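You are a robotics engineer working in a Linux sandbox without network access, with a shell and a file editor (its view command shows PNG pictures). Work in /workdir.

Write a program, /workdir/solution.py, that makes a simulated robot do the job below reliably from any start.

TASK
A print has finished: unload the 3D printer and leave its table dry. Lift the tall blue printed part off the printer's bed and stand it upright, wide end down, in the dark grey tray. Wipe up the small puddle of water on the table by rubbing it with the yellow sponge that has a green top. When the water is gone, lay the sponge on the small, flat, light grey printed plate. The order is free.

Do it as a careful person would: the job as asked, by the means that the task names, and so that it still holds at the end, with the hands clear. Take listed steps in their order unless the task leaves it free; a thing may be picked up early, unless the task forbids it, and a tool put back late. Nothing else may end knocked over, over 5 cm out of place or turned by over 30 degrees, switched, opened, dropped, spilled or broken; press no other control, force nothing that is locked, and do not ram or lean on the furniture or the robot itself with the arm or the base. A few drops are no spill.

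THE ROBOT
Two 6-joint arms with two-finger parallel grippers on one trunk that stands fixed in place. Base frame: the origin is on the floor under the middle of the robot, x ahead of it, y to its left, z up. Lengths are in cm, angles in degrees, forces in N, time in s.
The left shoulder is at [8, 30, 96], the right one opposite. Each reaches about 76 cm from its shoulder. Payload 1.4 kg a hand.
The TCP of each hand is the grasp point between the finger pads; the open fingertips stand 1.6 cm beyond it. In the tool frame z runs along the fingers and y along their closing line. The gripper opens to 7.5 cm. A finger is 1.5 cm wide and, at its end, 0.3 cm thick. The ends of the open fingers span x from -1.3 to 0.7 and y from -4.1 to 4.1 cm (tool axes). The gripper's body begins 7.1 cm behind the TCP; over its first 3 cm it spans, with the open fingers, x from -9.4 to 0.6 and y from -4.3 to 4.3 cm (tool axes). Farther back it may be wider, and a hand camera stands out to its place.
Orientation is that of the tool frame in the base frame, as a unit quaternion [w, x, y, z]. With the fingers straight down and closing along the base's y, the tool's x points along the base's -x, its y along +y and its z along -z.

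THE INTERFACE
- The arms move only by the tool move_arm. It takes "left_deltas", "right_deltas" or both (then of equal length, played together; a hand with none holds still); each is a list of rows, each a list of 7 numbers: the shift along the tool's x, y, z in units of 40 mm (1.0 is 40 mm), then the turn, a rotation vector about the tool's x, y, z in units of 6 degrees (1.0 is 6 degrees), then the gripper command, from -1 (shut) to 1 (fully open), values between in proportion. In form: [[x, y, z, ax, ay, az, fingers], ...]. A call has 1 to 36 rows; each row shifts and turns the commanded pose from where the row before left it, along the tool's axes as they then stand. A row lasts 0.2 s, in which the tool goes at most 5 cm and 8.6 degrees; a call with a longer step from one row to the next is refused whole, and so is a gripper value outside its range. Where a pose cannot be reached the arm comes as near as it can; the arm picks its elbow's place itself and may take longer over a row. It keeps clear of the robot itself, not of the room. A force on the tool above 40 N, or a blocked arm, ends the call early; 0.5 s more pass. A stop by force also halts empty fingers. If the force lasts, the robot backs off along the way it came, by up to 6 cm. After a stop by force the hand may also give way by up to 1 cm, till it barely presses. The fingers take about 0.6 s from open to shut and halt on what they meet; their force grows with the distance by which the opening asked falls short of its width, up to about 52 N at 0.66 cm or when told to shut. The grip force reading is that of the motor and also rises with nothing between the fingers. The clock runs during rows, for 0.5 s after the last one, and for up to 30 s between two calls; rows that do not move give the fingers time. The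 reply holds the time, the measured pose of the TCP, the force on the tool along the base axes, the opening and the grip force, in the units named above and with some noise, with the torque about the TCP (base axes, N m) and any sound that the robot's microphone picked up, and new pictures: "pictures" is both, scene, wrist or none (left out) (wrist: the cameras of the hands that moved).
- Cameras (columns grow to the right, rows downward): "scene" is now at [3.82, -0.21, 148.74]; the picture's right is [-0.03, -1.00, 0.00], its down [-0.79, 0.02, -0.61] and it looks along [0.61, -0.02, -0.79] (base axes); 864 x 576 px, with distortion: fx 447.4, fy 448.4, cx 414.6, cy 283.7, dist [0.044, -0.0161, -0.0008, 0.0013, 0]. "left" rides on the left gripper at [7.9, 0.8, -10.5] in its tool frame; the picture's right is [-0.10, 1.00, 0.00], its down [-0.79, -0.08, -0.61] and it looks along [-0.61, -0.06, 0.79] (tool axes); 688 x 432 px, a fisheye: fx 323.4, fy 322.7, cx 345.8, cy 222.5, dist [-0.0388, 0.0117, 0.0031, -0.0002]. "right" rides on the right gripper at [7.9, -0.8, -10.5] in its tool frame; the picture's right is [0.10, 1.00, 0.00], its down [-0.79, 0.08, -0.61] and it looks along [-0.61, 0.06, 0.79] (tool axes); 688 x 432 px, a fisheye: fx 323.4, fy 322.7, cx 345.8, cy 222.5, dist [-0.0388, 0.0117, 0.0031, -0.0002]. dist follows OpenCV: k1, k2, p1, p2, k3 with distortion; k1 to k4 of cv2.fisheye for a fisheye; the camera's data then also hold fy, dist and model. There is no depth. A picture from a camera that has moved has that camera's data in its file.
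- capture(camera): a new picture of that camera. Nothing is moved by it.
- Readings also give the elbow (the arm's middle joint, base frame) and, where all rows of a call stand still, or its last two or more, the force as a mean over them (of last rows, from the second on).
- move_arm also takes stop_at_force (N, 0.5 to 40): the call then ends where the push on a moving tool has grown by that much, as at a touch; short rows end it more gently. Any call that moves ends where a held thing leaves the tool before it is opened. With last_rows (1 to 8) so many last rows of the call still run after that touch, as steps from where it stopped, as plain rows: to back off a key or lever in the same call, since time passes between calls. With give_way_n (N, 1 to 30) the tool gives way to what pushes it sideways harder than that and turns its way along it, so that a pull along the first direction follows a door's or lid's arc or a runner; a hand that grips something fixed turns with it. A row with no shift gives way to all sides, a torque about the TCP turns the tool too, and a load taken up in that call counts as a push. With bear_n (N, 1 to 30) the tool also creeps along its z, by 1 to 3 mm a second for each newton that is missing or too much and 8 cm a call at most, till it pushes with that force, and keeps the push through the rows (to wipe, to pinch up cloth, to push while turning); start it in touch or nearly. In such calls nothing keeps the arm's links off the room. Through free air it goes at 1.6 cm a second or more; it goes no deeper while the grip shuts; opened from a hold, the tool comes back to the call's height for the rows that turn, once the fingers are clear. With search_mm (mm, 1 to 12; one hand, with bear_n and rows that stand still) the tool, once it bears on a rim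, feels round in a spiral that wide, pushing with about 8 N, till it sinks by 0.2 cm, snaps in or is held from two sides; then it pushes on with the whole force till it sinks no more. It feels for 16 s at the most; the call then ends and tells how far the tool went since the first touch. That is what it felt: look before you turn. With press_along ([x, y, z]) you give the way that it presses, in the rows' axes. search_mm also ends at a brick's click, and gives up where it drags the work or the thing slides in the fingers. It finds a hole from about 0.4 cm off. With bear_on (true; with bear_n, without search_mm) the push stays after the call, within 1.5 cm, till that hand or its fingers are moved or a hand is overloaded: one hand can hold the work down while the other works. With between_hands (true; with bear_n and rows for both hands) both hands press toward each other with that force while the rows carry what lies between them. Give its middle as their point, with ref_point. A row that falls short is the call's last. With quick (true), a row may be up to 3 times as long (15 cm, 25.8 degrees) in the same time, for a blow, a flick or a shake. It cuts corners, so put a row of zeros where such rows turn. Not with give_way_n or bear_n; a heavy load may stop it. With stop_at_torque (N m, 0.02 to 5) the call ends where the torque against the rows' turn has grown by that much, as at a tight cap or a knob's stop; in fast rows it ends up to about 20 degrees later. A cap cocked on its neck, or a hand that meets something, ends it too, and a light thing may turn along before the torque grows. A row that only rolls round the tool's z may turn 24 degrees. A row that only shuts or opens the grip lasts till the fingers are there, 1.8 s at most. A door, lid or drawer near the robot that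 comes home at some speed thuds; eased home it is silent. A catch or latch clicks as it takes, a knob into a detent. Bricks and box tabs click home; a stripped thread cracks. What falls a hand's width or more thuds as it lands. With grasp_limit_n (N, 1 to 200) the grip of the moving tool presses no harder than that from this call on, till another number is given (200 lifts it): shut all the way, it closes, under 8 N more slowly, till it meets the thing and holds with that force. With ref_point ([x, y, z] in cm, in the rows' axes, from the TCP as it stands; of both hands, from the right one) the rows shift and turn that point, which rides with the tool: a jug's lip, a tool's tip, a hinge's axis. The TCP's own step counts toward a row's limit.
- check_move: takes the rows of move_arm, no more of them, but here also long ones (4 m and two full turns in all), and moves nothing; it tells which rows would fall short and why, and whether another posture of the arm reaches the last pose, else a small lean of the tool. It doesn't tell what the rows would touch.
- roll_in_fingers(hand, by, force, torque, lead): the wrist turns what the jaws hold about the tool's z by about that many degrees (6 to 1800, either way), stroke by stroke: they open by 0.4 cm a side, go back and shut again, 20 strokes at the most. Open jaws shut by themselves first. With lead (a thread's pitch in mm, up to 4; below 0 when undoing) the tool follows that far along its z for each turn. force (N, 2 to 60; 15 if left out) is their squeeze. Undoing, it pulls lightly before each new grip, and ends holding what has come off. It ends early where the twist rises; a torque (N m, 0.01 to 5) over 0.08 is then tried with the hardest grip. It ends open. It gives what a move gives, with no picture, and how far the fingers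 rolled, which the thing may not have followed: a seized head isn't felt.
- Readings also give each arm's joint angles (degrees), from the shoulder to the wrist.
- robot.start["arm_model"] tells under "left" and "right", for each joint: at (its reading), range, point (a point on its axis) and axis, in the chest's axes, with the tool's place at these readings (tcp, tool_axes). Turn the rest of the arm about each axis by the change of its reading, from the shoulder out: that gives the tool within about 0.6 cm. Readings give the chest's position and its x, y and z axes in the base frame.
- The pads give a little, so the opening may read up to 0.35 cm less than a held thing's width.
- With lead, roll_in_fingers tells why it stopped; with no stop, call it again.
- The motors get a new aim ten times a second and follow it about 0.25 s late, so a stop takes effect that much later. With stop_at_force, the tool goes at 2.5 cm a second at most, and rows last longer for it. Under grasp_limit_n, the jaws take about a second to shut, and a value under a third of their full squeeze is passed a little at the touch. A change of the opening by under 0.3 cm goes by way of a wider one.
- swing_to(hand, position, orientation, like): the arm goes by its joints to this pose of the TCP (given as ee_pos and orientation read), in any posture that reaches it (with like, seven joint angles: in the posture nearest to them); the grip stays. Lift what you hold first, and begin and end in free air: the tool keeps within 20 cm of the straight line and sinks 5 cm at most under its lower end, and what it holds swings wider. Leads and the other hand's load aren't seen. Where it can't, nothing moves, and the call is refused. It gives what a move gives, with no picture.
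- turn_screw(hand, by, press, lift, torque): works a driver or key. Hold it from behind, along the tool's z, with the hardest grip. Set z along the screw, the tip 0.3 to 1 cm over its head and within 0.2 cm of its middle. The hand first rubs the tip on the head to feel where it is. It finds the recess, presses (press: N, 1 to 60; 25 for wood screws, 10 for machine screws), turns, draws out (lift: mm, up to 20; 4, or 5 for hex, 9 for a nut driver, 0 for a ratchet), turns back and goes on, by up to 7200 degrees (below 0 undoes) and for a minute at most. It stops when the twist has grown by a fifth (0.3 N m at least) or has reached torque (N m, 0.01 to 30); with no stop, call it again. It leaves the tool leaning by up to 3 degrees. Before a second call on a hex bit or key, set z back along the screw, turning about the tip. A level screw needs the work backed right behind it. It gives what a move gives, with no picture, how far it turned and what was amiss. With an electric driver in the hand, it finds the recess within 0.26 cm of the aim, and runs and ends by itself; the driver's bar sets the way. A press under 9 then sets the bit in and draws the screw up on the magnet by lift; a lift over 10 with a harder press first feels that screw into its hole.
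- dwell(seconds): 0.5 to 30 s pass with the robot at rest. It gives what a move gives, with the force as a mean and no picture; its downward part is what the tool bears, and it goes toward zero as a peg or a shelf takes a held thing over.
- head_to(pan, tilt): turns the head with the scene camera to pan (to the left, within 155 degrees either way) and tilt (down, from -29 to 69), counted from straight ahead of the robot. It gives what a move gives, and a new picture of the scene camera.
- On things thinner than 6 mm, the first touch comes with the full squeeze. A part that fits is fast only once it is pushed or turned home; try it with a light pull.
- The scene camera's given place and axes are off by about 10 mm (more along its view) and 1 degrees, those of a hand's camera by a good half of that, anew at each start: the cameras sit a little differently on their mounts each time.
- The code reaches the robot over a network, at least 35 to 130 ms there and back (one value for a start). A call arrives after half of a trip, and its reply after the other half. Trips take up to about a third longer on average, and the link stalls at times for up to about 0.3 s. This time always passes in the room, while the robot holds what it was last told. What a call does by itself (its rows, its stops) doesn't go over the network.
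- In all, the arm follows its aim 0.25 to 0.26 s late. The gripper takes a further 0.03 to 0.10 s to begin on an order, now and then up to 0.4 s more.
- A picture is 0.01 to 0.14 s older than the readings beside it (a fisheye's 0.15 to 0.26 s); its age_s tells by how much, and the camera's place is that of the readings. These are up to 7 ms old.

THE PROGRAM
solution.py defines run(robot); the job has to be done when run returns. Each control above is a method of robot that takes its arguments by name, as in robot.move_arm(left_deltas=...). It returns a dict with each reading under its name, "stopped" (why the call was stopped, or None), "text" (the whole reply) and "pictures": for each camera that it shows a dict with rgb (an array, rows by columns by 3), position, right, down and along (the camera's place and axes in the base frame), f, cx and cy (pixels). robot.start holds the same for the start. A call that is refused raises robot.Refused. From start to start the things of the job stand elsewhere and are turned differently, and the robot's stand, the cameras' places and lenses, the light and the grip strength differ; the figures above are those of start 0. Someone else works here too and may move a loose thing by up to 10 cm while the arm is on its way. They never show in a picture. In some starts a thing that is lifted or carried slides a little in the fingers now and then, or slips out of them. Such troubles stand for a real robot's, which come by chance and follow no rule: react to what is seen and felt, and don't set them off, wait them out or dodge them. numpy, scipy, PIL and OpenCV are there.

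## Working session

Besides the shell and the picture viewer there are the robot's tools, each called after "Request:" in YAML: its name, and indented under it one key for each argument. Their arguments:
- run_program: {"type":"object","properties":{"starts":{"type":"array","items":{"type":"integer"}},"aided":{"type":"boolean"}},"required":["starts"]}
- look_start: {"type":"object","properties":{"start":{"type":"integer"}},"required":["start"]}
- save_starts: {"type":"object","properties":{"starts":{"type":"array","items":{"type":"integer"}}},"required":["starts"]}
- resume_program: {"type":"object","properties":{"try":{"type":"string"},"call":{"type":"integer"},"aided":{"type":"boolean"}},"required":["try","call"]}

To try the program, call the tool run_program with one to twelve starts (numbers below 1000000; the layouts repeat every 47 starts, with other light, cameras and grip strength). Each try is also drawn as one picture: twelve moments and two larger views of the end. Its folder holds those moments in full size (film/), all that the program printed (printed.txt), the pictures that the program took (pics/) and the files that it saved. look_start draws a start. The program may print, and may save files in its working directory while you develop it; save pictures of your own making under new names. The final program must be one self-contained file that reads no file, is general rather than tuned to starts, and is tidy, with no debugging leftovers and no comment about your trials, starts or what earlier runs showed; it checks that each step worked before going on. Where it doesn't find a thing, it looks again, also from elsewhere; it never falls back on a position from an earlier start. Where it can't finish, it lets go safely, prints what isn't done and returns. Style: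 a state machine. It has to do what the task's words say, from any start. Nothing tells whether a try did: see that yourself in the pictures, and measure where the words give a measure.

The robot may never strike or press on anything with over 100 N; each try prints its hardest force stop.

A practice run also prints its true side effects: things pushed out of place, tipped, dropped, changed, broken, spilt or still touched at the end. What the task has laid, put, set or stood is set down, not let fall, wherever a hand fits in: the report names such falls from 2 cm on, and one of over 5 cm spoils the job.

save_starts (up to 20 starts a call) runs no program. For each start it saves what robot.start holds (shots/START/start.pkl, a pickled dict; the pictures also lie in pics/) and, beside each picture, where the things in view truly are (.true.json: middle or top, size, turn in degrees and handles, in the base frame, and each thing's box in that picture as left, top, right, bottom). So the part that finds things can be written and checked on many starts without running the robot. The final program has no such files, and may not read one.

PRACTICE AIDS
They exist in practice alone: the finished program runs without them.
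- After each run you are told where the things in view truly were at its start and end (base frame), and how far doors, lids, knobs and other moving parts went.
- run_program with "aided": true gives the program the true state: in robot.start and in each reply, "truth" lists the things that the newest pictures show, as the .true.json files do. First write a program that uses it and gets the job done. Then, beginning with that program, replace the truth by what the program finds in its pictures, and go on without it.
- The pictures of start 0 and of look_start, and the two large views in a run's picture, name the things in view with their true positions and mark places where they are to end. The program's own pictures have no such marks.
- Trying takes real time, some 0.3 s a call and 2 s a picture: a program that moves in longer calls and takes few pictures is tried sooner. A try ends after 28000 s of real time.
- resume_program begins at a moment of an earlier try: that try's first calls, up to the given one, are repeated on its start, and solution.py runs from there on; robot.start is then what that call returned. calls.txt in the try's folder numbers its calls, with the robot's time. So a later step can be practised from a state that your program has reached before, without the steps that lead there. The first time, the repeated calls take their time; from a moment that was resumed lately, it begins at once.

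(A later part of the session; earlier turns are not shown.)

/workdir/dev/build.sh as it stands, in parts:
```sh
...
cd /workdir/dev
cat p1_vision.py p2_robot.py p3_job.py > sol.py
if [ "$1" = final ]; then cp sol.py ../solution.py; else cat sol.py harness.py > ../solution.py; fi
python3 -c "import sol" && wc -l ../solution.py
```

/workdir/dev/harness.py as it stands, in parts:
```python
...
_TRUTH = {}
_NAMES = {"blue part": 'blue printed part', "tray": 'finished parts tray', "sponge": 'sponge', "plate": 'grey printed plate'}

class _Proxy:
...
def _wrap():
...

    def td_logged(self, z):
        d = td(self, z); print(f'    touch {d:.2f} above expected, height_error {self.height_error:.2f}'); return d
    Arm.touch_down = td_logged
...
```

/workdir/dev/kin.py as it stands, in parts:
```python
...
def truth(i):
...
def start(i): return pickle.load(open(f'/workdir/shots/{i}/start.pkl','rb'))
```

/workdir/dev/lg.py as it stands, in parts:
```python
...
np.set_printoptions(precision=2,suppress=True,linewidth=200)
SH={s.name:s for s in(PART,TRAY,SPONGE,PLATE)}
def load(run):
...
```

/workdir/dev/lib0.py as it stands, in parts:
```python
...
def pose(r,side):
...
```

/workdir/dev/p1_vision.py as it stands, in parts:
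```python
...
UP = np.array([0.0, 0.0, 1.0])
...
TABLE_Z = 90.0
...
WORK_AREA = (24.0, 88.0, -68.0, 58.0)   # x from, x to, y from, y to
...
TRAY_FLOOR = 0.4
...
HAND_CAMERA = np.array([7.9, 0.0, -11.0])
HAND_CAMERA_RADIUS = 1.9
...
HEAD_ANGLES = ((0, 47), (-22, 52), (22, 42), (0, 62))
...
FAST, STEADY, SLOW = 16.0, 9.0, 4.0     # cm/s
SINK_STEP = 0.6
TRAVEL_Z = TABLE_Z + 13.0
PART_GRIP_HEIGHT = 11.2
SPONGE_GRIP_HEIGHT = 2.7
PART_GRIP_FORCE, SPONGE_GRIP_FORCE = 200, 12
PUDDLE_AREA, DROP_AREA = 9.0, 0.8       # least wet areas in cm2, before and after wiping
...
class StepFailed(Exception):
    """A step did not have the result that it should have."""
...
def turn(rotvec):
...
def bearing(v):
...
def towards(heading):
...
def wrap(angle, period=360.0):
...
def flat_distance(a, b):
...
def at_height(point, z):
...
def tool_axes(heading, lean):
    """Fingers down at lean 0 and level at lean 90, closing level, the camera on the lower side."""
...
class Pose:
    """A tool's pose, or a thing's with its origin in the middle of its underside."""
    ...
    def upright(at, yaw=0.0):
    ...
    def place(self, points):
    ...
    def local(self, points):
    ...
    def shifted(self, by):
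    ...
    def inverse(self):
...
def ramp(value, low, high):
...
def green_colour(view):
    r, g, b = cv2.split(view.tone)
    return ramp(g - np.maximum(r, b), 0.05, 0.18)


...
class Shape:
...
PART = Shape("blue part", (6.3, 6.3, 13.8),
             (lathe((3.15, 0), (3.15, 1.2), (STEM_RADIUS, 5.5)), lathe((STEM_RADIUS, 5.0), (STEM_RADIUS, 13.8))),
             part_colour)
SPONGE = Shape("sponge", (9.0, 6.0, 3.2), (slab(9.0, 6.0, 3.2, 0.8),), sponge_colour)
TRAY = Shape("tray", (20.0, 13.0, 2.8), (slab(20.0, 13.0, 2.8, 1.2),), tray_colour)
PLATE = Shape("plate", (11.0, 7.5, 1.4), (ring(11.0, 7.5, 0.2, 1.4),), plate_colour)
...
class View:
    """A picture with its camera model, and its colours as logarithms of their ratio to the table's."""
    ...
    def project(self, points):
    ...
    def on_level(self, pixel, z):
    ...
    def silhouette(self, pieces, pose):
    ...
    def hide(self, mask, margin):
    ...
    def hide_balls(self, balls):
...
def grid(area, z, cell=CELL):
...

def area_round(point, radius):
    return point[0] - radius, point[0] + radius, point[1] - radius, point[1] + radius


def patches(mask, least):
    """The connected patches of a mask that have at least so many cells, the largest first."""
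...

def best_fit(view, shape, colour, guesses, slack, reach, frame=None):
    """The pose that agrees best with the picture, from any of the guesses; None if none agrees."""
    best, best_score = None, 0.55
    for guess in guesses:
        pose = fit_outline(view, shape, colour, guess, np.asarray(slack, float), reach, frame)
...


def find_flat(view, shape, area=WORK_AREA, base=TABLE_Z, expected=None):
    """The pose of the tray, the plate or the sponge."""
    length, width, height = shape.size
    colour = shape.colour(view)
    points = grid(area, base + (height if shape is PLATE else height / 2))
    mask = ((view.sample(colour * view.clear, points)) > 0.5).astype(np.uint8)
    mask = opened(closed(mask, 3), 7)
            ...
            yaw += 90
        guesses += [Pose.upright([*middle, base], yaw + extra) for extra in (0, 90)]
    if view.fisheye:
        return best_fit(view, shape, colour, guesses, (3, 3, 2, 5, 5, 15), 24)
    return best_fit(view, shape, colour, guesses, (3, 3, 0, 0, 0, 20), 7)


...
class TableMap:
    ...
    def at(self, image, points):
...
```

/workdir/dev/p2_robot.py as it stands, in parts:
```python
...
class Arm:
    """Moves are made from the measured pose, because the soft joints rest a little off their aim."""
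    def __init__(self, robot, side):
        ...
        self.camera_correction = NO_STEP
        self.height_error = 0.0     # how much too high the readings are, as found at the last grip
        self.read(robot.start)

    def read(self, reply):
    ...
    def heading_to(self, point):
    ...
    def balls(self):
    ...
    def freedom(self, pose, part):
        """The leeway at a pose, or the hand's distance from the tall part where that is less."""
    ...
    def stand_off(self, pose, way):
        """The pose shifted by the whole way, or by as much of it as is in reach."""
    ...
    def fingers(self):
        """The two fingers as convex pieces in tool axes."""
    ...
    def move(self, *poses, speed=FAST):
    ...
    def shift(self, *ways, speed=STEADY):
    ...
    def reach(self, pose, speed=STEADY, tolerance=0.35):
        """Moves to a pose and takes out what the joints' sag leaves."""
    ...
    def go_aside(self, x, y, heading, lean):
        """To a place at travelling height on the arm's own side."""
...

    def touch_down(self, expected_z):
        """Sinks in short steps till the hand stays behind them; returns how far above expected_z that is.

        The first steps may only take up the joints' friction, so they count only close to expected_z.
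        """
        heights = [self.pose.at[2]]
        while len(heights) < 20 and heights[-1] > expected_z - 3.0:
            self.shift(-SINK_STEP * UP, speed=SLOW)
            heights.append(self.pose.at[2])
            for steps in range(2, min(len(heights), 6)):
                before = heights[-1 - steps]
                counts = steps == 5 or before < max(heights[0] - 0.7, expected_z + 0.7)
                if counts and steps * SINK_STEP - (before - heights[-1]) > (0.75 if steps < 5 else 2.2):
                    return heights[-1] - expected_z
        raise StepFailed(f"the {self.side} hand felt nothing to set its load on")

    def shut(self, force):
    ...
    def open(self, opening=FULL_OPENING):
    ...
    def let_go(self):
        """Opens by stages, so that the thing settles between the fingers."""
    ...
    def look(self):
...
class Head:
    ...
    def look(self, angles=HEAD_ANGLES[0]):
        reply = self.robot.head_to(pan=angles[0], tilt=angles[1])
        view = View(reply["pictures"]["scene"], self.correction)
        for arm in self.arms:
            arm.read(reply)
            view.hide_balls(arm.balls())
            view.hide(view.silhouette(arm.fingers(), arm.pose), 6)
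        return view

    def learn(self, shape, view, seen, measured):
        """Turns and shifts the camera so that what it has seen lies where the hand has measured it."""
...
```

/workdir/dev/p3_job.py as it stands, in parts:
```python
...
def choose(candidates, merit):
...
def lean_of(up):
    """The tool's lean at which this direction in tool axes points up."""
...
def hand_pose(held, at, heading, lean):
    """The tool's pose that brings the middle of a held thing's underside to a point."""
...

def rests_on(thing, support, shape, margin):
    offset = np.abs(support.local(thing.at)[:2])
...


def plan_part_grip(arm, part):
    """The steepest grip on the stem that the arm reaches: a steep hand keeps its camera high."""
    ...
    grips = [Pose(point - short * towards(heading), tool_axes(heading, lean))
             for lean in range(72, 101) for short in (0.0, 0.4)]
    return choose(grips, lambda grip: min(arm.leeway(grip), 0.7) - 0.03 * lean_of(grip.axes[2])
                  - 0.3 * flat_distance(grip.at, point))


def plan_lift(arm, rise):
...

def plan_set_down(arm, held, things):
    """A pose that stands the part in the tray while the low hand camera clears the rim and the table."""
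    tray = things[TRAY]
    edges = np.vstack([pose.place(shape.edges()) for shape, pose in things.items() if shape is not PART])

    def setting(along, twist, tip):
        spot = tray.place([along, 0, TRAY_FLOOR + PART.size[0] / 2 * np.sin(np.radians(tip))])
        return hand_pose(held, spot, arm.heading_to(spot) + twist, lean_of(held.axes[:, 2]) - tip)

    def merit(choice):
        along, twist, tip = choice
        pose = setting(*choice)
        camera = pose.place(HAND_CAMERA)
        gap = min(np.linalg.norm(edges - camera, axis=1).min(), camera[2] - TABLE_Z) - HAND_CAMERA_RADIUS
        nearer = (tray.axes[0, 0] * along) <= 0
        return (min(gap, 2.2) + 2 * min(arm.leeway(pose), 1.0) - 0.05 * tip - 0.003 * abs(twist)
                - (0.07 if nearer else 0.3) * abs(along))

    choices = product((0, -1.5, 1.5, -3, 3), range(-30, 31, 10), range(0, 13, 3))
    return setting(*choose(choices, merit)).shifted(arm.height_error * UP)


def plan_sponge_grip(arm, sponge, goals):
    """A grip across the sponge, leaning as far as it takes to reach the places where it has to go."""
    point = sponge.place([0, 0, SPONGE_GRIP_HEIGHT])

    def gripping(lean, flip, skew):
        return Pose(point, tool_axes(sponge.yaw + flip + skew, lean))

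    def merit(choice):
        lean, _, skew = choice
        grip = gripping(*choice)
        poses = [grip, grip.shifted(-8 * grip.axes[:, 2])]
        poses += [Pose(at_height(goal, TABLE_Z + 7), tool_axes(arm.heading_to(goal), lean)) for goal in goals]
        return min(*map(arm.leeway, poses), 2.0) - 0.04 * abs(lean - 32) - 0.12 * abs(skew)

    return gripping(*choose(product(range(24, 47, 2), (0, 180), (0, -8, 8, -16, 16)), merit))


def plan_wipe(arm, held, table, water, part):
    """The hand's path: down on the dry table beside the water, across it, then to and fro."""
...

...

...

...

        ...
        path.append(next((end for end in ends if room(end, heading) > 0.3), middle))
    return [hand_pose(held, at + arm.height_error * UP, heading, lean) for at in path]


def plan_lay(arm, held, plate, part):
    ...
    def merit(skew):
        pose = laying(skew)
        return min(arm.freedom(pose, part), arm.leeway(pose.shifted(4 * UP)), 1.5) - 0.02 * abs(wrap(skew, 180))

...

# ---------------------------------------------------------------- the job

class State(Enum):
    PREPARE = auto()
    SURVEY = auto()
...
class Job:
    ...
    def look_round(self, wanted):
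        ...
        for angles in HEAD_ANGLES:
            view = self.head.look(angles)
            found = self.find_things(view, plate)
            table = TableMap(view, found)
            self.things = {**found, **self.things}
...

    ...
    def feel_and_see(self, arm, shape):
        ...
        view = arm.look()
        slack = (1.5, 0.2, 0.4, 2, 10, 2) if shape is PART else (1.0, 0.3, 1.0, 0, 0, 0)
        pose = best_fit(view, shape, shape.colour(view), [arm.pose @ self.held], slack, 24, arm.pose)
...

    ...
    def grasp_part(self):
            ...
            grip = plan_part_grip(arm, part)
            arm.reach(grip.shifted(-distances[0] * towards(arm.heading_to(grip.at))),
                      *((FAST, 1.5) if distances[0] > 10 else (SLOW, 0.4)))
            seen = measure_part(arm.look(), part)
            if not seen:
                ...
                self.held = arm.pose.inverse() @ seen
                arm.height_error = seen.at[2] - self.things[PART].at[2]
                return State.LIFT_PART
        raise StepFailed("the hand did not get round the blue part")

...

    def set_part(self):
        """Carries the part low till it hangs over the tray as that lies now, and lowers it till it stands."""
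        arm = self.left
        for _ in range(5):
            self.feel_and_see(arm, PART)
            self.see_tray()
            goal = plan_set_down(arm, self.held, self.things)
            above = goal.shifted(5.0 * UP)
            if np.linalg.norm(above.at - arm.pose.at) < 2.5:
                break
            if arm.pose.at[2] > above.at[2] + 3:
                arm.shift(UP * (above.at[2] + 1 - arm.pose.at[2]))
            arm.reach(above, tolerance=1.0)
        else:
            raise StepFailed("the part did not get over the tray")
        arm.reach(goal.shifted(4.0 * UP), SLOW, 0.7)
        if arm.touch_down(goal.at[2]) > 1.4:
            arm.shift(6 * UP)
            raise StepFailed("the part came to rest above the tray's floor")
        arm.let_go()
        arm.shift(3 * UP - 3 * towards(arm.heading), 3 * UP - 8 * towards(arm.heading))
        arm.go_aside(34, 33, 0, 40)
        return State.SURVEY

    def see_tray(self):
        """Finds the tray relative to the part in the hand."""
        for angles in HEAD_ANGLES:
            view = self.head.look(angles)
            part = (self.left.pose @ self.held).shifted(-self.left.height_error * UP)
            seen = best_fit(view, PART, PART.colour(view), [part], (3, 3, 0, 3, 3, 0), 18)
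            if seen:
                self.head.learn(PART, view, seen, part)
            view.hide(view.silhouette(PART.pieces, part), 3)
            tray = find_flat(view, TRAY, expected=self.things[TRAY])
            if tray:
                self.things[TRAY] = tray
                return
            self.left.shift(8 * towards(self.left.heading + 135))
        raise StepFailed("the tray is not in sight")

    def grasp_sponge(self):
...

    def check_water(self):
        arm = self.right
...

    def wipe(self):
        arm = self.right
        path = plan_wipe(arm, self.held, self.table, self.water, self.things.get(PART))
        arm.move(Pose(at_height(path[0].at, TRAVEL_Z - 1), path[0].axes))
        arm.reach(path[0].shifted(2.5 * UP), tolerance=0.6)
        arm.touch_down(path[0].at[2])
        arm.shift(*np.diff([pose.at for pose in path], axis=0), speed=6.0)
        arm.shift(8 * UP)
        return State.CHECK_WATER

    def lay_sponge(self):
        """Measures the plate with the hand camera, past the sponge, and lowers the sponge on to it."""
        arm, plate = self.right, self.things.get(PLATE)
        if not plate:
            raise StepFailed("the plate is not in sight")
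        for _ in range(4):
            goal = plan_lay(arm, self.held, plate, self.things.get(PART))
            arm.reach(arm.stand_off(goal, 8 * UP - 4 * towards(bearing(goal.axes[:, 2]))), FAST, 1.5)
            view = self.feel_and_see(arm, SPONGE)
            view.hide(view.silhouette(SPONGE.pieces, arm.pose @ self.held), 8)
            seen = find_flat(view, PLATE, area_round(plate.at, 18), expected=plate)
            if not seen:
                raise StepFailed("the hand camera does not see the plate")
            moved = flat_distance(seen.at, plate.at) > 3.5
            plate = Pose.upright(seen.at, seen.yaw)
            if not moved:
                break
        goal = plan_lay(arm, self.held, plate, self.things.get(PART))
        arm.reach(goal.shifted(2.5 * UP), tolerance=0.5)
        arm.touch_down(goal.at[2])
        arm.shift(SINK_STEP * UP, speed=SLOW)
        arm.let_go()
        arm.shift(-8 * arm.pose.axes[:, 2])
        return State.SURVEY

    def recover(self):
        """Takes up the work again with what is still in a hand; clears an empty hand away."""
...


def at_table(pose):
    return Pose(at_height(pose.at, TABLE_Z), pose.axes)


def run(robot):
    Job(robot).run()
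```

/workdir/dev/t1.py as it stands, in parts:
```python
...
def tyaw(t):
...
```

```bash
cd /workdir/dev; mkdir -p v1; cp p1_vision.py p2_robot.py p3_job.py harness.py v1/; python3 - <<'E'
import re
def sub(path,old,new):
    s=open(path).read();assert s.count(old)==1,(path,old,s.count(old));open(path,'w').write(s.replace(old,new))
V,R,J='p1_vision.py','p2_robot.py','p3_job.py'
sub(V,"return ramp(g - np.maximum(r, b), 0.05, 0.18)","return ramp(g - np.maximum(r, b), 0.03, 0.11 if view.fisheye else 0.2)")
sub(V,"SINK_STEP = 0.6\n","HOVER, SINK_STEP = 6.0, 0.6             # a load is set down from this height, in such steps\n")
sub(V,'''SPONGE = Shape("sponge"''','''FOOT = Shape("foot of the blue part", (6.3, 6.3, 1.2), PART.pieces[:1], part_colour)
SPONGE = Shape("sponge"''')
sub(V,'''def best_fit(view, shape, colour, guesses, slack, reach, frame=None):
    """The pose that agrees best with the picture, from any of the guesses; None if none agrees."""
    best, best_score = None, 0.55
''','''def best_fit(view, shape, colour, guesses, slack, reach, frame=None, least=0.55):
    """The pose that agrees best with the picture, from any of the guesses; None if none agrees."""
    best, best_score = None, least
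''')
sub(V,'''def find_flat(view, shape, area=WORK_AREA, base=TABLE_Z, expected=None):
    """The pose of the tray, the plate or the sponge."""
    length, width, height = shape.size
    colour = shape.colour(view)
    points = grid(area, base + (height if shape is PLATE else height / 2))
''','''def snapped(view, shape, colour, pose, radius):
    """The pose shifted on its level, by about that radius at most, to where it covers most of the colour."""
    middle = pose.place([0, 0, shape.size[2] / 2])
    inside = view.silhouette(shape.pieces, pose)
    left, top, width, height = cv2.boundingRect(inside)
    if not width:
        return pose
    cover = cv2.filter2D((2 * colour - 1) * view.clear, -1, inside[top:top + height, left:left + width],
                         anchor=(0, 0), borderType=cv2.BORDER_CONSTANT)
    shifts = np.stack(np.indices(cover.shape)[::-1], axis=-1) - [left, top]
    near = np.linalg.norm(shifts, axis=-1) < radius * view.focal[0] / np.linalg.norm(middle - view.pose.at)
    return pose.shifted(view.on_level(view.project(middle) + shifts[near][cover[near].argmax()], middle[2]) - middle)


def find_flat(view, shape, expected=None):
    """The pose of the tray, the plate or the sponge in the head camera's picture."""
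    length, width, height = shape.size
    colour = shape.colour(view)
    points = grid(WORK_AREA, TABLE_Z + (height if shape is PLATE else height / 2))
''')
sub(V,'''        guesses += [Pose.upright([*middle, base], yaw + extra) for extra in (0, 90)]
    if view.fisheye:
        return best_fit(view, shape, colour, guesses, (3, 3, 2, 5, 5, 15), 24)
    return best_fit(view, shape, colour, guesses, (3, 3, 0, 0, 0, 20), 7)
''','''        guesses += [Pose.upright([*middle, TABLE_Z], yaw + extra) for extra in (0, 90)]
    return best_fit(view, shape, colour, guesses, (3, 3, 0, 0, 0, 20), 7)


def measure_flat(view, shape, expected):
    """The pose of the plate or the sponge in a hand camera's picture."""
    colour = shape.colour(view)
    guesses = [expected] + [snapped(view, shape, colour, expected, radius) for radius in (3, 10)]
    seen = best_fit(view, shape, colour, guesses, (3, 3, 1.2, 4, 4, 12), 24, least=0.78)
    return Pose.upright(seen.at, seen.yaw) if seen and seen.tilt < 12 else None


def find_foot(view, expected):
    """The pose of the part's foot in the head camera's picture, while the hand hides the stem."""
    colour = FOOT.colour(view)
    guess = snapped(view, FOOT, colour, expected, 5)
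    view.hide_balls([(guess.place([0, 0, 7]), 4.0)])
    return best_fit(view, FOOT, colour, [guess], (3, 3, 0, 0, 0, 0), 6, least=0.7)
''')
sub(V,'''def area_round(point, radius):
    return point[0] - radius, point[0] + radius, point[1] - radius, point[1] + radius


''','')

sub(R,'''        self.height_error = 0.0     # how much too high the readings are, as found at the last grip
''','''        self.height_error = 0.0     # how much too high the readings are, as found at the last grip
        self.lean_error = 0.0       # and how much too level
''')
sub(R,'''    def touch_down(self, expected_z):
        """Sinks in short steps till the hand stays behind them; returns how far above expected_z that is.

        The first steps may only take up the joints' friction, so they count only close to expected_z.
        """
        heights = [self.pose.at[2]]
        while len(heights) < 20 and heights[-1] > expected_z - 3.0:
            self.shift(-SINK_STEP * UP, speed=SLOW)
            heights.append(self.pose.at[2])
            for steps in range(2, min(len(heights), 6)):
                before = heights[-1 - steps]
                counts = steps == 5 or before < max(heights[0] - 0.7, expected_z + 0.7)
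                if counts and steps * SINK_STEP - (before - heights[-1]) > (0.75 if steps < 5 else 2.2):
                    return heights[-1] - expected_z
''','''    def touch_down(self, goal):
        """Sinks in short steps till the hand stays behind them; returns how far above the goal that is.

        A longer first step takes up the joints' friction, which would feel like a touch.
        """
        self.reach(goal.shifted(HOVER * UP), SLOW, 0.6)
        self.shift(-HOVER / 2 * UP, speed=SLOW)
        heights = [self.pose.at[2]]
        while len(heights) < 20 and heights[-1] > goal.at[2] - 3.0:
            self.shift(-SINK_STEP * UP, speed=SLOW)
            heights.append(self.pose.at[2])
            lags = [steps * SINK_STEP - (heights[-1 - steps] - heights[-1]) for steps in range(min(len(heights), 5))]
            if max(lags) > (0.75 if heights[-1] < goal.at[2] + 1.2 else 1.3):
                return heights[-1] - goal.at[2]
''')
sub(R,'''        view = View(reply["pictures"]["scene"], self.correction)
        for arm in self.arms:
            arm.read(reply)
            view.hide_balls(arm.balls())
            view.hide(view.silhouette(arm.fingers(), arm.pose), 6)
        return view
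''','''        return View(reply["pictures"]["scene"], self.correction)

    def hide_arms(self, view):
        for arm in self.arms:
            view.hide_balls(arm.balls())
            view.hide(view.silhouette(arm.fingers(), arm.pose), 6)
''')

sub(J,'''             for lean in range(72, 101) for short in (0.0, 0.4)]
    return choose(grips, lambda grip: min(arm.leeway(grip), 0.7) - 0.03 * lean_of(grip.axes[2])
                  - 0.3 * flat_distance(grip.at, point))''','''             for lean in range(72, 107) for short in (0.0, 0.3, 0.6, 0.9)]
    return choose(grips, lambda grip: 3 * min(arm.leeway(grip), 0.6) - 0.03 * lean_of(grip.axes[2])
                  - 0.3 * flat_distance(grip.at, point) ** 2)''')
s=open(J).read()
a,b=s.index('def plan_set_down'),s.index('def plan_wipe')
s=s[:a]+'''def plan_set_down(arm, held, things):
    """A pose that stands the part in the tray while the low hand camera clears the rim and the table.

    The hand comes from the left of the head's line of sight, so that the head sees the part's foot.
    """
    tray = things[TRAY]
    edges = np.vstack([pose.place(shape.edges()) for shape, pose in things.items() if shape is not PART])

    def setting(along, twist, tip):
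        spot = tray.place([along, 0, TRAY_FLOOR + PART.size[0] / 2 * np.sin(np.radians(tip))])
        heading = arm.heading_to(spot) + twist
        return spot - FOOT_CREEP * towards(heading), heading, lean_of(held.axes[:, 2]) - tip

    def merit(choice):
        along, twist, tip = choice
        camera = hand_pose(held, *setting(*choice)).place(HAND_CAMERA)
        gap = min(np.linalg.norm(edges - camera, axis=1).min(), camera[2] - TABLE_Z) - HAND_CAMERA_RADIUS
        leeway = arm.leeway(placing(arm, held, *setting(*choice)).shifted(HOVER * UP))
        nearer = (tray.axes[0, 0] * along) <= 0
        return (min(gap, 2.0) + 2 * min(leeway, 1.0) - 0.04 * tip - 0.003 * abs(twist)
                - (0.07 if nearer else 0.3) * abs(along))

    choices = product((0, -1.5, 1.5, -3, 3), range(-30, 11, 10), range(0, 16, 3))
    return placing(arm, held, *setting(*choose(choices, merit)))


def plan_sponge_grip(arm, sponge, goals):
    """A grip across the sponge, leaning as far as it takes to reach the places where it has to go."""

    def gripping(lean, flip, roll):
        point = sponge.place([0, 0, SPONGE_GRIP_HEIGHT + 0.03 * abs(roll)])
        return Pose(point, turn(roll * sponge.axes[:, 0]) @ tool_axes(sponge.yaw + flip, lean))

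    def merit(choice):
        lean, _, roll = choice
        grip = gripping(*choice)
        poses = [grip, grip.shifted(-7 * grip.axes[:, 2])]
        poses += [Pose(at_height(goal, TABLE_Z + 9), tool_axes(arm.heading_to(goal), lean)) for goal in goals]
        return min(*map(arm.leeway, poses), 1.5) - 0.04 * abs(lean - 32) - 0.06 * abs(roll)

    return gripping(*choose(product(range(24, 47, 2), (0, 180), range(-15, 16, 3)), merit))


'''+s[b:]
open(J,'w').write(s)
sub(J,'''def rests_on(''','''def placing(arm, held, at, heading, lean):
    """The same pose as the arm reads it, with the errors that were found at the grip."""
    return hand_pose(held, at + arm.height_error * UP, heading, lean - arm.lean_error)


def rests_on(''')
sub(V,'''PART_GRIP_HEIGHT = 11.2
''','''PART_GRIP_HEIGHT = 11.2
FOOT_CREEP = 0.8                        # how far the foot slides on as the tray takes its weight
''')
sub(J,"return [hand_pose(held, at + arm.height_error * UP, heading, lean) for at in path]","return [placing(arm, held, at, heading, lean) for at in path]")
sub(J,"arm.leeway(pose.shifted(4 * UP)), 1.5)","arm.leeway(pose.shifted(HOVER * UP)), 1.2)")
sub(J,'''            view = self.head.look(angles)
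            found =''','''            view = self.head.look(angles)
            self.head.hide_arms(view)
            found =''')
sub(J,"slack = (1.5, 0.2, 0.4, 2, 10, 2) if","slack = (1.5, 0.2, 0.4, 2, 4, 2) if")
sub(J,'''            arm.reach(grip.shifted(-distances[0] * towards(arm.heading_to(grip.at))),
                      *((FAST, 1.5) if distances[0] > 10 else (SLOW, 0.4)))
''','''            heading = arm.heading_to(grip.at)
            stage = grip.shifted(-distances[0] * towards(heading))
            if distances[0] > 10:
                arm.reach(Pose(stage.at, tool_axes(heading, min(lean_of(grip.axes[2]), 88))), FAST, 1.5)
            else:
                arm.reach(stage, SLOW, 0.4)
''')
sub(J,'''                arm.height_error = seen.at[2] - self.things[PART].at[2]
''','''                arm.height_error = seen.at[2] - self.things[PART].at[2]
                arm.lean_error = lean_of(arm.pose.axes[2]) - lean_of(self.held.axes[:, 2])
''')
s=open(J).read()
a,b=s.index('    def set_part'),s.index('    def check_water')
s=s[:a]+'''    def set_part(self):
        """Carries the part low till it hangs over the tray as that lies now, and lowers it till it stands."""
        arm = self.left
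        for _ in range(5):
            self.feel_and_see(arm, PART)
            self.see_tray()
            goal = plan_set_down(arm, self.held, self.things)
            above = goal.shifted(HOVER * UP)
            if np.linalg.norm(above.at - arm.pose.at) < 3.5:
                break
            if arm.pose.at[2] > above.at[2] + 3:
                arm.shift(UP * (above.at[2] + 1 - arm.pose.at[2]))
            arm.reach(above, tolerance=1.0)
        else:
            raise StepFailed("the part did not get over the tray")
        if arm.touch_down(goal) > 1.6:
            arm.shift(HOVER * UP)
            raise StepFailed("the part came to rest above the tray's floor")
        arm.let_go()
        arm.shift(3 * UP - 3 * towards(arm.heading), 3 * UP - 8 * towards(arm.heading))
        arm.go_aside(34, 33, 0, 40)
        return State.SURVEY

    def see_tray(self):
        """Finds the tray relative to the foot of the part in the hand."""
        for angles in HEAD_ANGLES:
            view = self.head.look(angles)
            part = (self.left.pose @ self.held).shifted(-self.left.height_error * UP)
            foot = find_foot(view, part)
            if foot:
                self.head.learn(FOOT, view, foot, part)
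            self.head.hide_arms(view)
            view.hide(view.silhouette(PART.pieces, part), 3)
            tray = find_flat(view, TRAY, self.things[TRAY])
            if tray:
                self.things[TRAY] = tray
                return
            self.left.shift(8 * towards(self.left.heading + 135))
        raise StepFailed("the tray is not in sight")

    def grasp_sponge(self):
        """Closes in on the sponge by stages, measuring it anew at each."""
        arm, sponge = self.right, self.things[SPONGE]
        goals = [self.things[PLATE].at] if PLATE in self.things else []
        if self.water is not None:
            goals.append(self.puddle + 2 * towards(arm.heading_to(self.puddle)))
        distances = [12.0, 6.0]
        for _ in range(6):
            grip = plan_sponge_grip(arm, sponge, goals)
            arm.reach(arm.stand_off(grip, -distances[0] * grip.axes[:, 2]),
                      *((FAST, 1.5) if distances[0] > 10 else (SLOW, 0.5)))
            seen = measure_flat(arm.look(), SPONGE, sponge)
            if not seen:
                raise StepFailed("the hand camera does not see the sponge")
            if flat_distance(seen.at, sponge.at) < distances[0] / 3:
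                distances.pop(0)
            sponge = seen
            if not distances:
                break
        else:
            raise StepFailed("the hand did not get over the sponge")
        first_seen = self.things[SPONGE]
        if flat_distance(sponge.at, first_seen.at) < 3.5:
            self.head.learn(SPONGE, self.view, first_seen, Pose(at_height(sponge.at, first_seen.at[2]), sponge.axes))
        arm.reach(plan_sponge_grip(arm, sponge, goals), SLOW)
        held = arm.pose.inverse() @ sponge
        self.held = Pose(held.at * [1, 0, 1], tool_axes(0, lean_of(held.axes[:, 2])).T)
        arm.height_error = sponge.at[2] - first_seen.at[2]
        arm.shut(SPONGE_GRIP_FORCE)
        arm.shift(-6 * arm.pose.axes[:, 2])
        self.feel_and_see(arm, SPONGE)
        return State.CHECK_WATER

'''+s[b:]
a,b=s.index('    def wipe'),s.index('    def recover')
s=s[:a]+'''    def wipe(self):
        arm = self.right
        path = plan_wipe(arm, self.held, self.table, self.water, self.things.get(PART))
        arm.move(arm.stand_off(path[0].shifted(HOVER * UP), 3 * UP))
        arm.touch_down(path[0])
        arm.shift(*np.diff([pose.at for pose in path], axis=0), speed=6.0)
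        arm.shift(HOVER * UP)
        return State.CHECK_WATER

    def lay_sponge(self):
        """Measures the plate with the hand camera, past the sponge, and lowers the sponge on to it."""
        arm, plate, part = self.right, self.things.get(PLATE), self.things.get(PART)
        if not plate:
            raise StepFailed("the plate is not in sight")
        seen = None
        for lookout in plan_lookouts(arm, plan_lay(arm, self.held, plate, part), part):
            arm.reach(lookout, FAST, 1.5)
            view = self.feel_and_see(arm, SPONGE)
            view.hide(view.silhouette(SPONGE.pieces, arm.pose @ self.held), 12)
            seen = measure_flat(view, PLATE, plate.shifted(arm.height_error * UP))
            if seen:
                break
        if not seen and self.visits[State.LAY_SPONGE] == 1:
            raise StepFailed("the hand camera does not see the plate")
        goal = plan_lay(arm, self.held, seen or plate.shifted(arm.height_error * UP), part)
        arm.move(goal.shifted(HOVER * UP), speed=STEADY)
        arm.touch_down(goal)
        arm.shift(SINK_STEP * UP, speed=SLOW)
        arm.let_go()
        arm.shift(-7 * arm.pose.axes[:, 2])
        return State.SURVEY

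'''+s[b:]
s=s.replace('''def at_table(pose):
    return Pose(at_height(pose.at, TABLE_Z), pose.axes)


''','')
s=s.replace('''

# ---------------------------------------------------------------- the job
''','''

def plan_lookouts(arm, goal, part):
    """Poses near a goal from which the hand camera sees past the sponge, the freest first."""
    side = goal.axes[:, 1]
    back = np.cross(UP, side)
    poses = [goal.shifted(way) for way in (HOVER * UP + 3 * back + 9 * side, HOVER * UP + 3 * back - 9 * side,
                                           11 * UP + 5 * back)]
    return sorted((p for p in poses if arm.freedom(p, part) > 0.3), key=lambda p: -arm.freedom(p, part))


# ---------------------------------------------------------------- the job
''')
open(J,'w').write(s)
sub('harness.py','''def td_logged(self, z):''','''def td_logged(self, z):
        print('    touch_down to', z.at)''')
sub('harness.py','''_NAMES = {"blue part": 'blue printed part',''','''_NAMES = {"blue part": 'blue printed part', "foot of the blue part": 'blue printed part',''')
sub('lg.py','(PART,TRAY,SPONGE,PLATE)','(PART,TRAY,SPONGE,PLATE,FOOT)')
E
./build.sh; cat > t7.py <<'E'
from sol import *
from kin import Kin,start,truth
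from t1 import ids,tyaw
import time,sys
np.set_printoptions(precision=2,suppress=True,linewidth=200)
class R: pass
r=R();r.start=start(0)
L,A=Arm(r,'left'),Arm(r,'right')
for i in ids:
    T=truth(i);g=lambda n,z:Pose.upright(at_height(T[n]['centre'],z),tyaw(T[n]) if n!='blue printed part' else 0)
    th={PART:g('blue printed part',98.9),TRAY:g('finished parts tray',90),SPONGE:g('sponge',90),PLATE:g('grey printed plate',90)}
    t0=time.time()
    grip=plan_part_grip(L,th[PART]);held=grip.inverse()@th[PART]
    L.pose=grip;lf=plan_lift(L,5)
    sd=plan_set_down(L,held,th);pp=sd@held;cam=sd.place(HAND_CAMERA)
    edges=np.vstack([pose.place(shape.edges()) for shape,pose in th.items() if shape is not PART]);gap=min(np.linalg.norm(edges-cam,axis=1).min(),cam[2]-90)-1.9
    W=at_height(th[PART].at+[-23,-45.5,0],90)
    sg=plan_sponge_grip(A,th[SPONGE],[th[PLATE].at,W+2*towards(A.heading_to(W))]);hs=sg.inverse()@th[SPONGE]
    ln=lean_of(hs.axes[:,2]);hs=Pose(hs.at*[1,0,1],tool_axes(0,ln).T)
    ly=plan_lay(A,hs,th[PLATE],pp);hd=lambda p:bearing(p.axes[:,1])-90
    lo=plan_lookouts(A,ly,pp)
    print(f"{i:2d} lean {lean_of(grip.axes[2]):.0f} sh {flat_distance(grip.at,th[PART].at):.1f} lw {L.leeway(grip):.1f} lift {flat_distance(lf.at,grip.at):.1f}/{lean_of(lf.axes[2])-lean_of(grip.axes[2]):.0f} | set {th[TRAY].local(pp.at)[:2].round(1)} tw {wrap(hd(sd)-L.heading_to(pp.at)):3.0f} tip {pp.tilt:2.0f} gap {gap:.1f} lw {L.leeway(sd):.1f} | sp lean {ln:.0f} roll {np.degrees(np.arcsin(sg.axes[2,1])):3.0f} rel {wrap(hd(sg)-A.heading_to(sg.at)):3.0f} lw {A.leeway(sg):.1f} {A.leeway(sg.shifted(-12*sg.axes[:,2])):.1f} | lay skew {wrap(hd(ly)-th[PLATE].yaw,180):3.0f} lw {A.leeway(ly):.1f} look {[round(float(A.freedom(p,pp)),1) for p in lo]} {time.time()-t0:.1f}s")
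E
python3 t7.py
```

```text
1261 ../solution.py
 0 lean 78 sh 0.3 lw 0.7 lift 2.1/0 | set [-0.8  0.2] tw  10 tip  0 gap 2.5 lw 12.4 | sp lean 32 roll   0 rel -24 lw 11.1 6.0 | lay skew   0 lw 10.3 look [8.1, 6.2, 5.1] 0.2s
 1 lean 96 sh 0.3 lw 0.7 lift 1.5/2 | set [-0.2  0.8] tw   0 tip  6 gap 2.1 lw 8.1 | sp lean 36 roll   0 rel  18 lw 12.2 7.8 | lay skew -18 lw 4.4 look [2.8] 0.2s
 2 lean 78 sh 0.3 lw 0.7 lift 2.1/0 | set [0.7 0.4] tw -10 tip  0 gap 2.0 lw 12.1 | sp lean 36 roll   0 rel  37 lw 10.9 4.7 | lay skew -36 lw 4.0 look [4.0, 2.3, 1.8] 0.2s
 3 lean 98 sh 0.3 lw 0.7 lift 1.8/0 | set [0.4 0.7] tw  10 tip 15 gap 1.8 lw 7.1 | sp lean 34 roll   0 rel  17 lw 5.7 5.7 | lay skew -24 lw 4.5 look [6.8, 1.1] 0.2s
 4 lean 98 sh 0.3 lw 0.7 lift 1.8/0 | set [-3.8 -0.1] tw -30 tip  6 gap 1.7 lw 8.8 | sp lean 34 roll   0 rel -10 lw 12.2 6.9 | lay skew   0 lw 8.9 look [7.6, 3.7, 2.8] 0.2s
 5 lean 78 sh 0.3 lw 0.7 lift 2.1/0 | set [ 0.2 -0.8] tw   0 tip  0 gap 4.3 lw 12.0 | sp lean 32 roll   0 rel -62 lw 6.1 0.5 | lay skew   0 lw 7.5 look [7.1, 2.9] 0.2s
 6 lean 96 sh 0.3 lw 0.7 lift 1.5/2 | set [0.2 0.8] tw  10 tip  6 gap 2.1 lw 9.6 | sp lean 36 roll   0 rel  67 lw 4.8 -1.8 | lay skew   0 lw 8.1 look [7.3, 2.7] 0.2s
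 7 lean 79 sh 0.3 lw 0.8 lift 2.1/0 | set [0.1 0.8] tw   0 tip  0 gap 4.0 lw 12.1 | sp lean 32 roll   0 rel -33 lw 9.8 5.3 | lay skew   0 lw 10.7 look [7.8, 7.0, 5.1] 0.2s
 8 lean 79 sh 0.3 lw 0.8 lift 2.1/0 | set [0.4 0.7] tw   0 tip  0 gap 4.0 lw 11.8 | sp lean 32 roll   0 rel -66 lw 4.8 -1.5 | lay skew   0 lw 7.4 look [4.7, 2.4, 1.4] 0.2s
 9 lean 98 sh 0.3 lw 0.7 lift 1.8/0 | set [0.2 0.8] tw  10 tip  9 gap 1.9 lw 6.5 | sp lean 34 roll -12 rel  79 lw 4.2 -1.3 | lay skew   0 lw 11.0 look [8.7, 7.9, 6.4] 0.2s
10 lean 96 sh 0.3 lw 0.7 lift 1.5/2 | set [ 3.8 -0.2] tw   0 tip  6 gap 2.0 lw 8.1 | sp lean 36 roll   3 rel -76 lw 5.2 -0.8 | lay skew   0 lw 6.4 look [7.8, 2.9] 0.2s
12 lean 96 sh 0.3 lw 0.7 lift 1.5/2 | set [0.2 0.8] tw   0 tip  6 gap 2.1 lw 9.6 | sp lean 36 roll   0 rel  -2 lw 12.5 8.5 | lay skew   0 lw 3.9 look [6.0, 1.9] 0.2s
13 lean 79 sh 0.3 lw 0.8 lift 2.1/0 | set [0.4 0.7] tw   0 tip  0 gap 4.0 lw 12.3 | sp lean 32 roll   0 rel  42 lw 8.5 3.9 | lay skew   0 lw 4.3 look [2.3] 0.2s
14 lean 96 sh 0.3 lw 0.7 lift 1.5/2 | set [0.2 0.8] tw  10 tip  6 gap 2.1 lw 9.1 | sp lean 36 roll   0 rel   6 lw 12.8 8.2 | lay skew   0 lw 10.2 look [8.9, 5.4, 4.3] 0.2s
15 lean 79 sh 0.3 lw 0.8 lift 2.1/0 | set [-0.5 -0.6] tw   0 tip  0 gap 3.3 lw 12.1 | sp lean 32 roll   0 rel   8 lw 11.8 6.6 | lay skew   0 lw 8.6 look [6.6, 3.7, 3.1] 0.2s
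16 lean 96 sh 0.3 lw 0.7 lift 1.5/2 | set [-0.2 -0.8] tw  10 tip  6 gap 2.1 lw 9.9 | sp lean 36 roll   0 rel   9 lw 10.1 8.1 | lay skew  12 lw 4.6 look [4.1] 0.2s
17 lean 96 sh 0.3 lw 0.7 lift 1.5/2 | set [0.3 0.7] tw  10 tip  6 gap 1.9 lw 9.6 | sp lean 36 roll   0 rel  13 lw 12.6 8.0 | lay skew   0 lw 8.2 look [8.0, 3.8, 0.5] 0.2s
18 lean 99 sh 0.6 lw 0.6 lift 1.8/0 | set [ 0.2 -0.8] tw -30 tip  9 gap 2.2 lw 3.3 | sp lean 34 roll   0 rel  33 lw 10.9 5.6 | lay skew  12 lw 4.0 look [1.4] 0.2s
19 lean 96 sh 0.3 lw 0.7 lift 1.5/2 | set [0.4 0.7] tw  10 tip 12 gap 2.0 lw 11.1 | sp lean 36 roll   0 rel -10 lw 10.8 8.1 | lay skew -12 lw 4.8 look [6.6, 0.7] 0.2s
20 lean 96 sh 0.3 lw 0.7 lift 1.5/2 | set [ 3.8 -0. ] tw   0 tip  6 gap 2.1 lw 7.7 | sp lean 36 roll   0 rel   6 lw 9.3 8.1 | lay skew   0 lw 11.2 look [9.3, 7.3, 6.7] 0.2s
21 lean 78 sh 0.3 lw 0.7 lift 2.1/0 | set [ 0.2 -0.8] tw   0 tip  0 gap 4.3 lw 12.0 | sp lean 32 roll   0 rel  51 lw 8.6 2.9 | lay skew -60 lw 4.2 look [5.9, 2.0] 0.2s
22 lean 80 sh 0.3 lw 0.6 lift 2.1/0 | set [0.8 0.2] tw -10 tip  0 gap 2.2 lw 11.6 | sp lean 32 roll   0 rel  -9 lw 11.3 7.0 | lay skew   0 lw 11.0 look [8.1, 7.6, 5.6] 0.2s
23 lean 80 sh 0.3 lw 0.6 lift 2.1/0 | set [0.3 0.7] tw   0 tip  0 gap 3.3 lw 11.0 | sp lean 32 roll   0 rel -48 lw 8.7 3.4 | lay skew   0 lw 7.0 look [6.1, 1.5] 0.2s
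24 lean 98 sh 0.3 lw 0.7 lift 1.8/0 | set [-0.4  0.7] tw -30 tip 15 gap 1.7 lw 3.8 | sp lean 34 roll   0 rel  14 lw 11.3 7.4 | lay skew   0 lw 5.6 look [6.1, 0.4] 0.2s
25 lean 78 sh 0.3 lw 0.7 lift 2.1/0 | set [-0.3 -0.7] tw   0 tip  0 gap 4.3 lw 12.1 | sp lean 32 roll   0 rel -50 lw 8.8 2.9 | lay skew   0 lw 6.9 look [6.2, 1.5] 0.2s
26 lean 98 sh 0.3 lw 0.7 lift 1.8/0 | set [0.2 0.8] tw  10 tip  9 gap 2.1 lw 8.2 | sp lean 34 roll   0 rel  12 lw 12.0 7.5 | lay skew -48 lw 4.7 look [7.1, 1.4] 0.2s
27 lean 78 sh 0.3 lw 0.7 lift 2.1/0 | set [0.8 0.3] tw -10 tip  0 gap 2.4 lw 12.2 | sp lean 32 roll   6 rel -81 lw 4.6 -1.5 | lay skew   0 lw 7.0 look [5.6, 1.3, 0.5] 0.2s
28 lean 78 sh 0.3 lw 0.7 lift 2.1/0 | set [-0.6  0.5] tw -10 tip  0 gap 2.0 lw 12.0 | sp lean 32 roll   0 rel   8 lw 10.8 6.9 | lay skew   6 lw 4.1 look [6.8, 1.2] 0.2s
29 lean 78 sh 0.3 lw 0.8 lift 2.1/0 | set [-0.4 -0.7] tw   0 tip  0 gap 4.0 lw 12.6 | sp lean 32 roll   0 rel -74 lw 5.6 -0.6 | lay skew  -0 lw 6.5 look [7.6, 3.9, 1.9] 0.2s
30 lean 78 sh 0.3 lw 0.8 lift 2.1/0 | set [ 0.  -0.8] tw   0 tip  0 gap 3.1 lw 12.5 | sp lean 32 roll   0 rel -23 lw 10.8 6.2 | lay skew -18 lw 4.5 look [7.1, 1.9] 0.2s
31 lean 79 sh 0.3 lw 0.8 lift 2.1/0 | set [0.3 0.7] tw   0 tip  0 gap 4.0 lw 12.5 | sp lean 32 roll   0 rel   3 lw 11.8 6.9 | lay skew  -6 lw 5.0 look [4.4] 0.2s
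32 lean 78 sh 0.3 lw 0.7 lift 2.1/0 | set [ 0.8 -0.1] tw   0 tip  0 gap 2.9 lw 12.1 | sp lean 32 roll   0 rel -49 lw 8.2 3.1 | lay skew -36 lw 4.2 look [4.6, 2.2, 1.3] 0.2s
33 lean 82 sh 0.3 lw 0.8 lift 1.2/4 | set [0.8 0. ] tw   0 tip  0 gap 2.1 lw 10.3 | sp lean 38 roll   0 rel -16 lw 13.1 8.3 | lay skew   0 lw 8.1 look [9.1, 4.9, 1.5] 0.2s
34 lean 78 sh 0.3 lw 0.7 lift 2.1/0 | set [-0.6 -0.5] tw   0 tip  0 gap 2.4 lw 12.3 | sp lean 32 roll   0 rel  57 lw 6.4 1.0 | lay skew  -0 lw 5.0 look [6.7, 2.7, 0.5] 0.2s
35 lean 78 sh 0.3 lw 0.7 lift 2.1/0 | set [-0.1  0.8] tw   0 tip  0 gap 4.3 lw 12.1 | sp lean 32 roll   0 rel -58 lw 6.2 0.8 | lay skew -12 lw 5.0 look [5.2] 0.2s
36 lean 78 sh 0.3 lw 0.7 lift 2.1/0 | set [-0.3  0.7] tw   0 tip  0 gap 4.3 lw 11.9 | sp lean 32 roll  -3 rel  74 lw 4.9 -1.3 | lay skew  36 lw 4.1 look [6.9, 1.5] 0.1s
37 lean 96 sh 0.3 lw 0.7 lift 1.5/2 | set [-0.4 -0.7] tw  10 tip 12 gap 2.0 lw 9.3 | sp lean 36 roll   0 rel -49 lw 9.3 3.9 | lay skew  18 lw 5.5 look [4.7] 0.2s
38 lean 96 sh 0.3 lw 0.7 lift 1.5/2 | set [-0.2 -0.8] tw  10 tip  6 gap 2.1 lw 9.4 | sp lean 38 roll   0 rel  64 lw 4.5 -1.6 | lay skew  12 lw 4.5 look [3.5] 0.2s
39 lean 98 sh 0.3 lw 0.7 lift 1.8/0 | set [-3.8  0.1] tw  10 tip  6 gap 1.7 lw 7.7 | sp lean 34 roll   0 rel  73 lw 4.8 -1.5 | lay skew   0 lw 8.5 look [6.6, 3.3, 2.8] 0.2s
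40 lean 78 sh 0.3 lw 0.8 lift 2.1/0 | set [0.3 0.7] tw   0 tip  0 gap 4.3 lw 13.0 | sp lean 32 roll   0 rel  64 lw 6.2 0.5 | lay skew  18 lw 4.3 look [4.6] 0.2s
41 lean 96 sh 0.3 lw 0.7 lift 1.5/2 | set [-0.   0.8] tw   0 tip  6 gap 2.1 lw 8.1 | sp lean 36 roll   0 rel  40 lw 10.7 5.1 | lay skew   0 lw 4.9 look [7.8, 1.9] 0.2s
42 lean 96 sh 0.3 lw 0.7 lift 1.5/2 | set [-0.3 -0.7] tw   0 tip 12 gap 2.3 lw 11.0 | sp lean 36 roll   0 rel  67 lw 6.1 0.2 | lay skew   0 lw 4.8 look [7.1, 2.5] 0.2s
43 lean 96 sh 0.3 lw 0.7 lift 1.5/2 | set [-0.4  0.7] tw -30 tip 15 gap 2.1 lw 13.0 | sp lean 36 roll   0 rel -51 lw 8.9 3.5 | lay skew -30 lw 4.1 look [5.8, 2.1] 0.2s
44 lean 78 sh 0.3 lw 0.7 lift 2.1/0 | set [0.2 0.8] tw   0 tip  0 gap 3.8 lw 12.7 | sp lean 38 roll   0 rel   0 lw 11.0 7.1 | lay skew  72 lw 3.6 look [3.4, 2.1, 1.8] 0.2s
45 lean 78 sh 0.3 lw 0.7 lift 2.1/0 | set [-0.1 -0.8] tw   0 tip  0 gap 4.3 lw 11.9 | sp lean 32 roll   0 rel -29 lw 10.4 4.3 | lay skew   0 lw 7.9 look [7.1, 2.8, 0.3] 0.2s
46 lean 78 sh 0.3 lw 0.7 lift 2.1/0 | set [ 0.7 -0.3] tw   0 tip  0 gap 2.3 lw 12.1 | sp lean 32 roll   0 rel -44 lw 8.4 3.7 | lay skew   0 lw 7.0 look [6.6, 2.0] 0.2s
```

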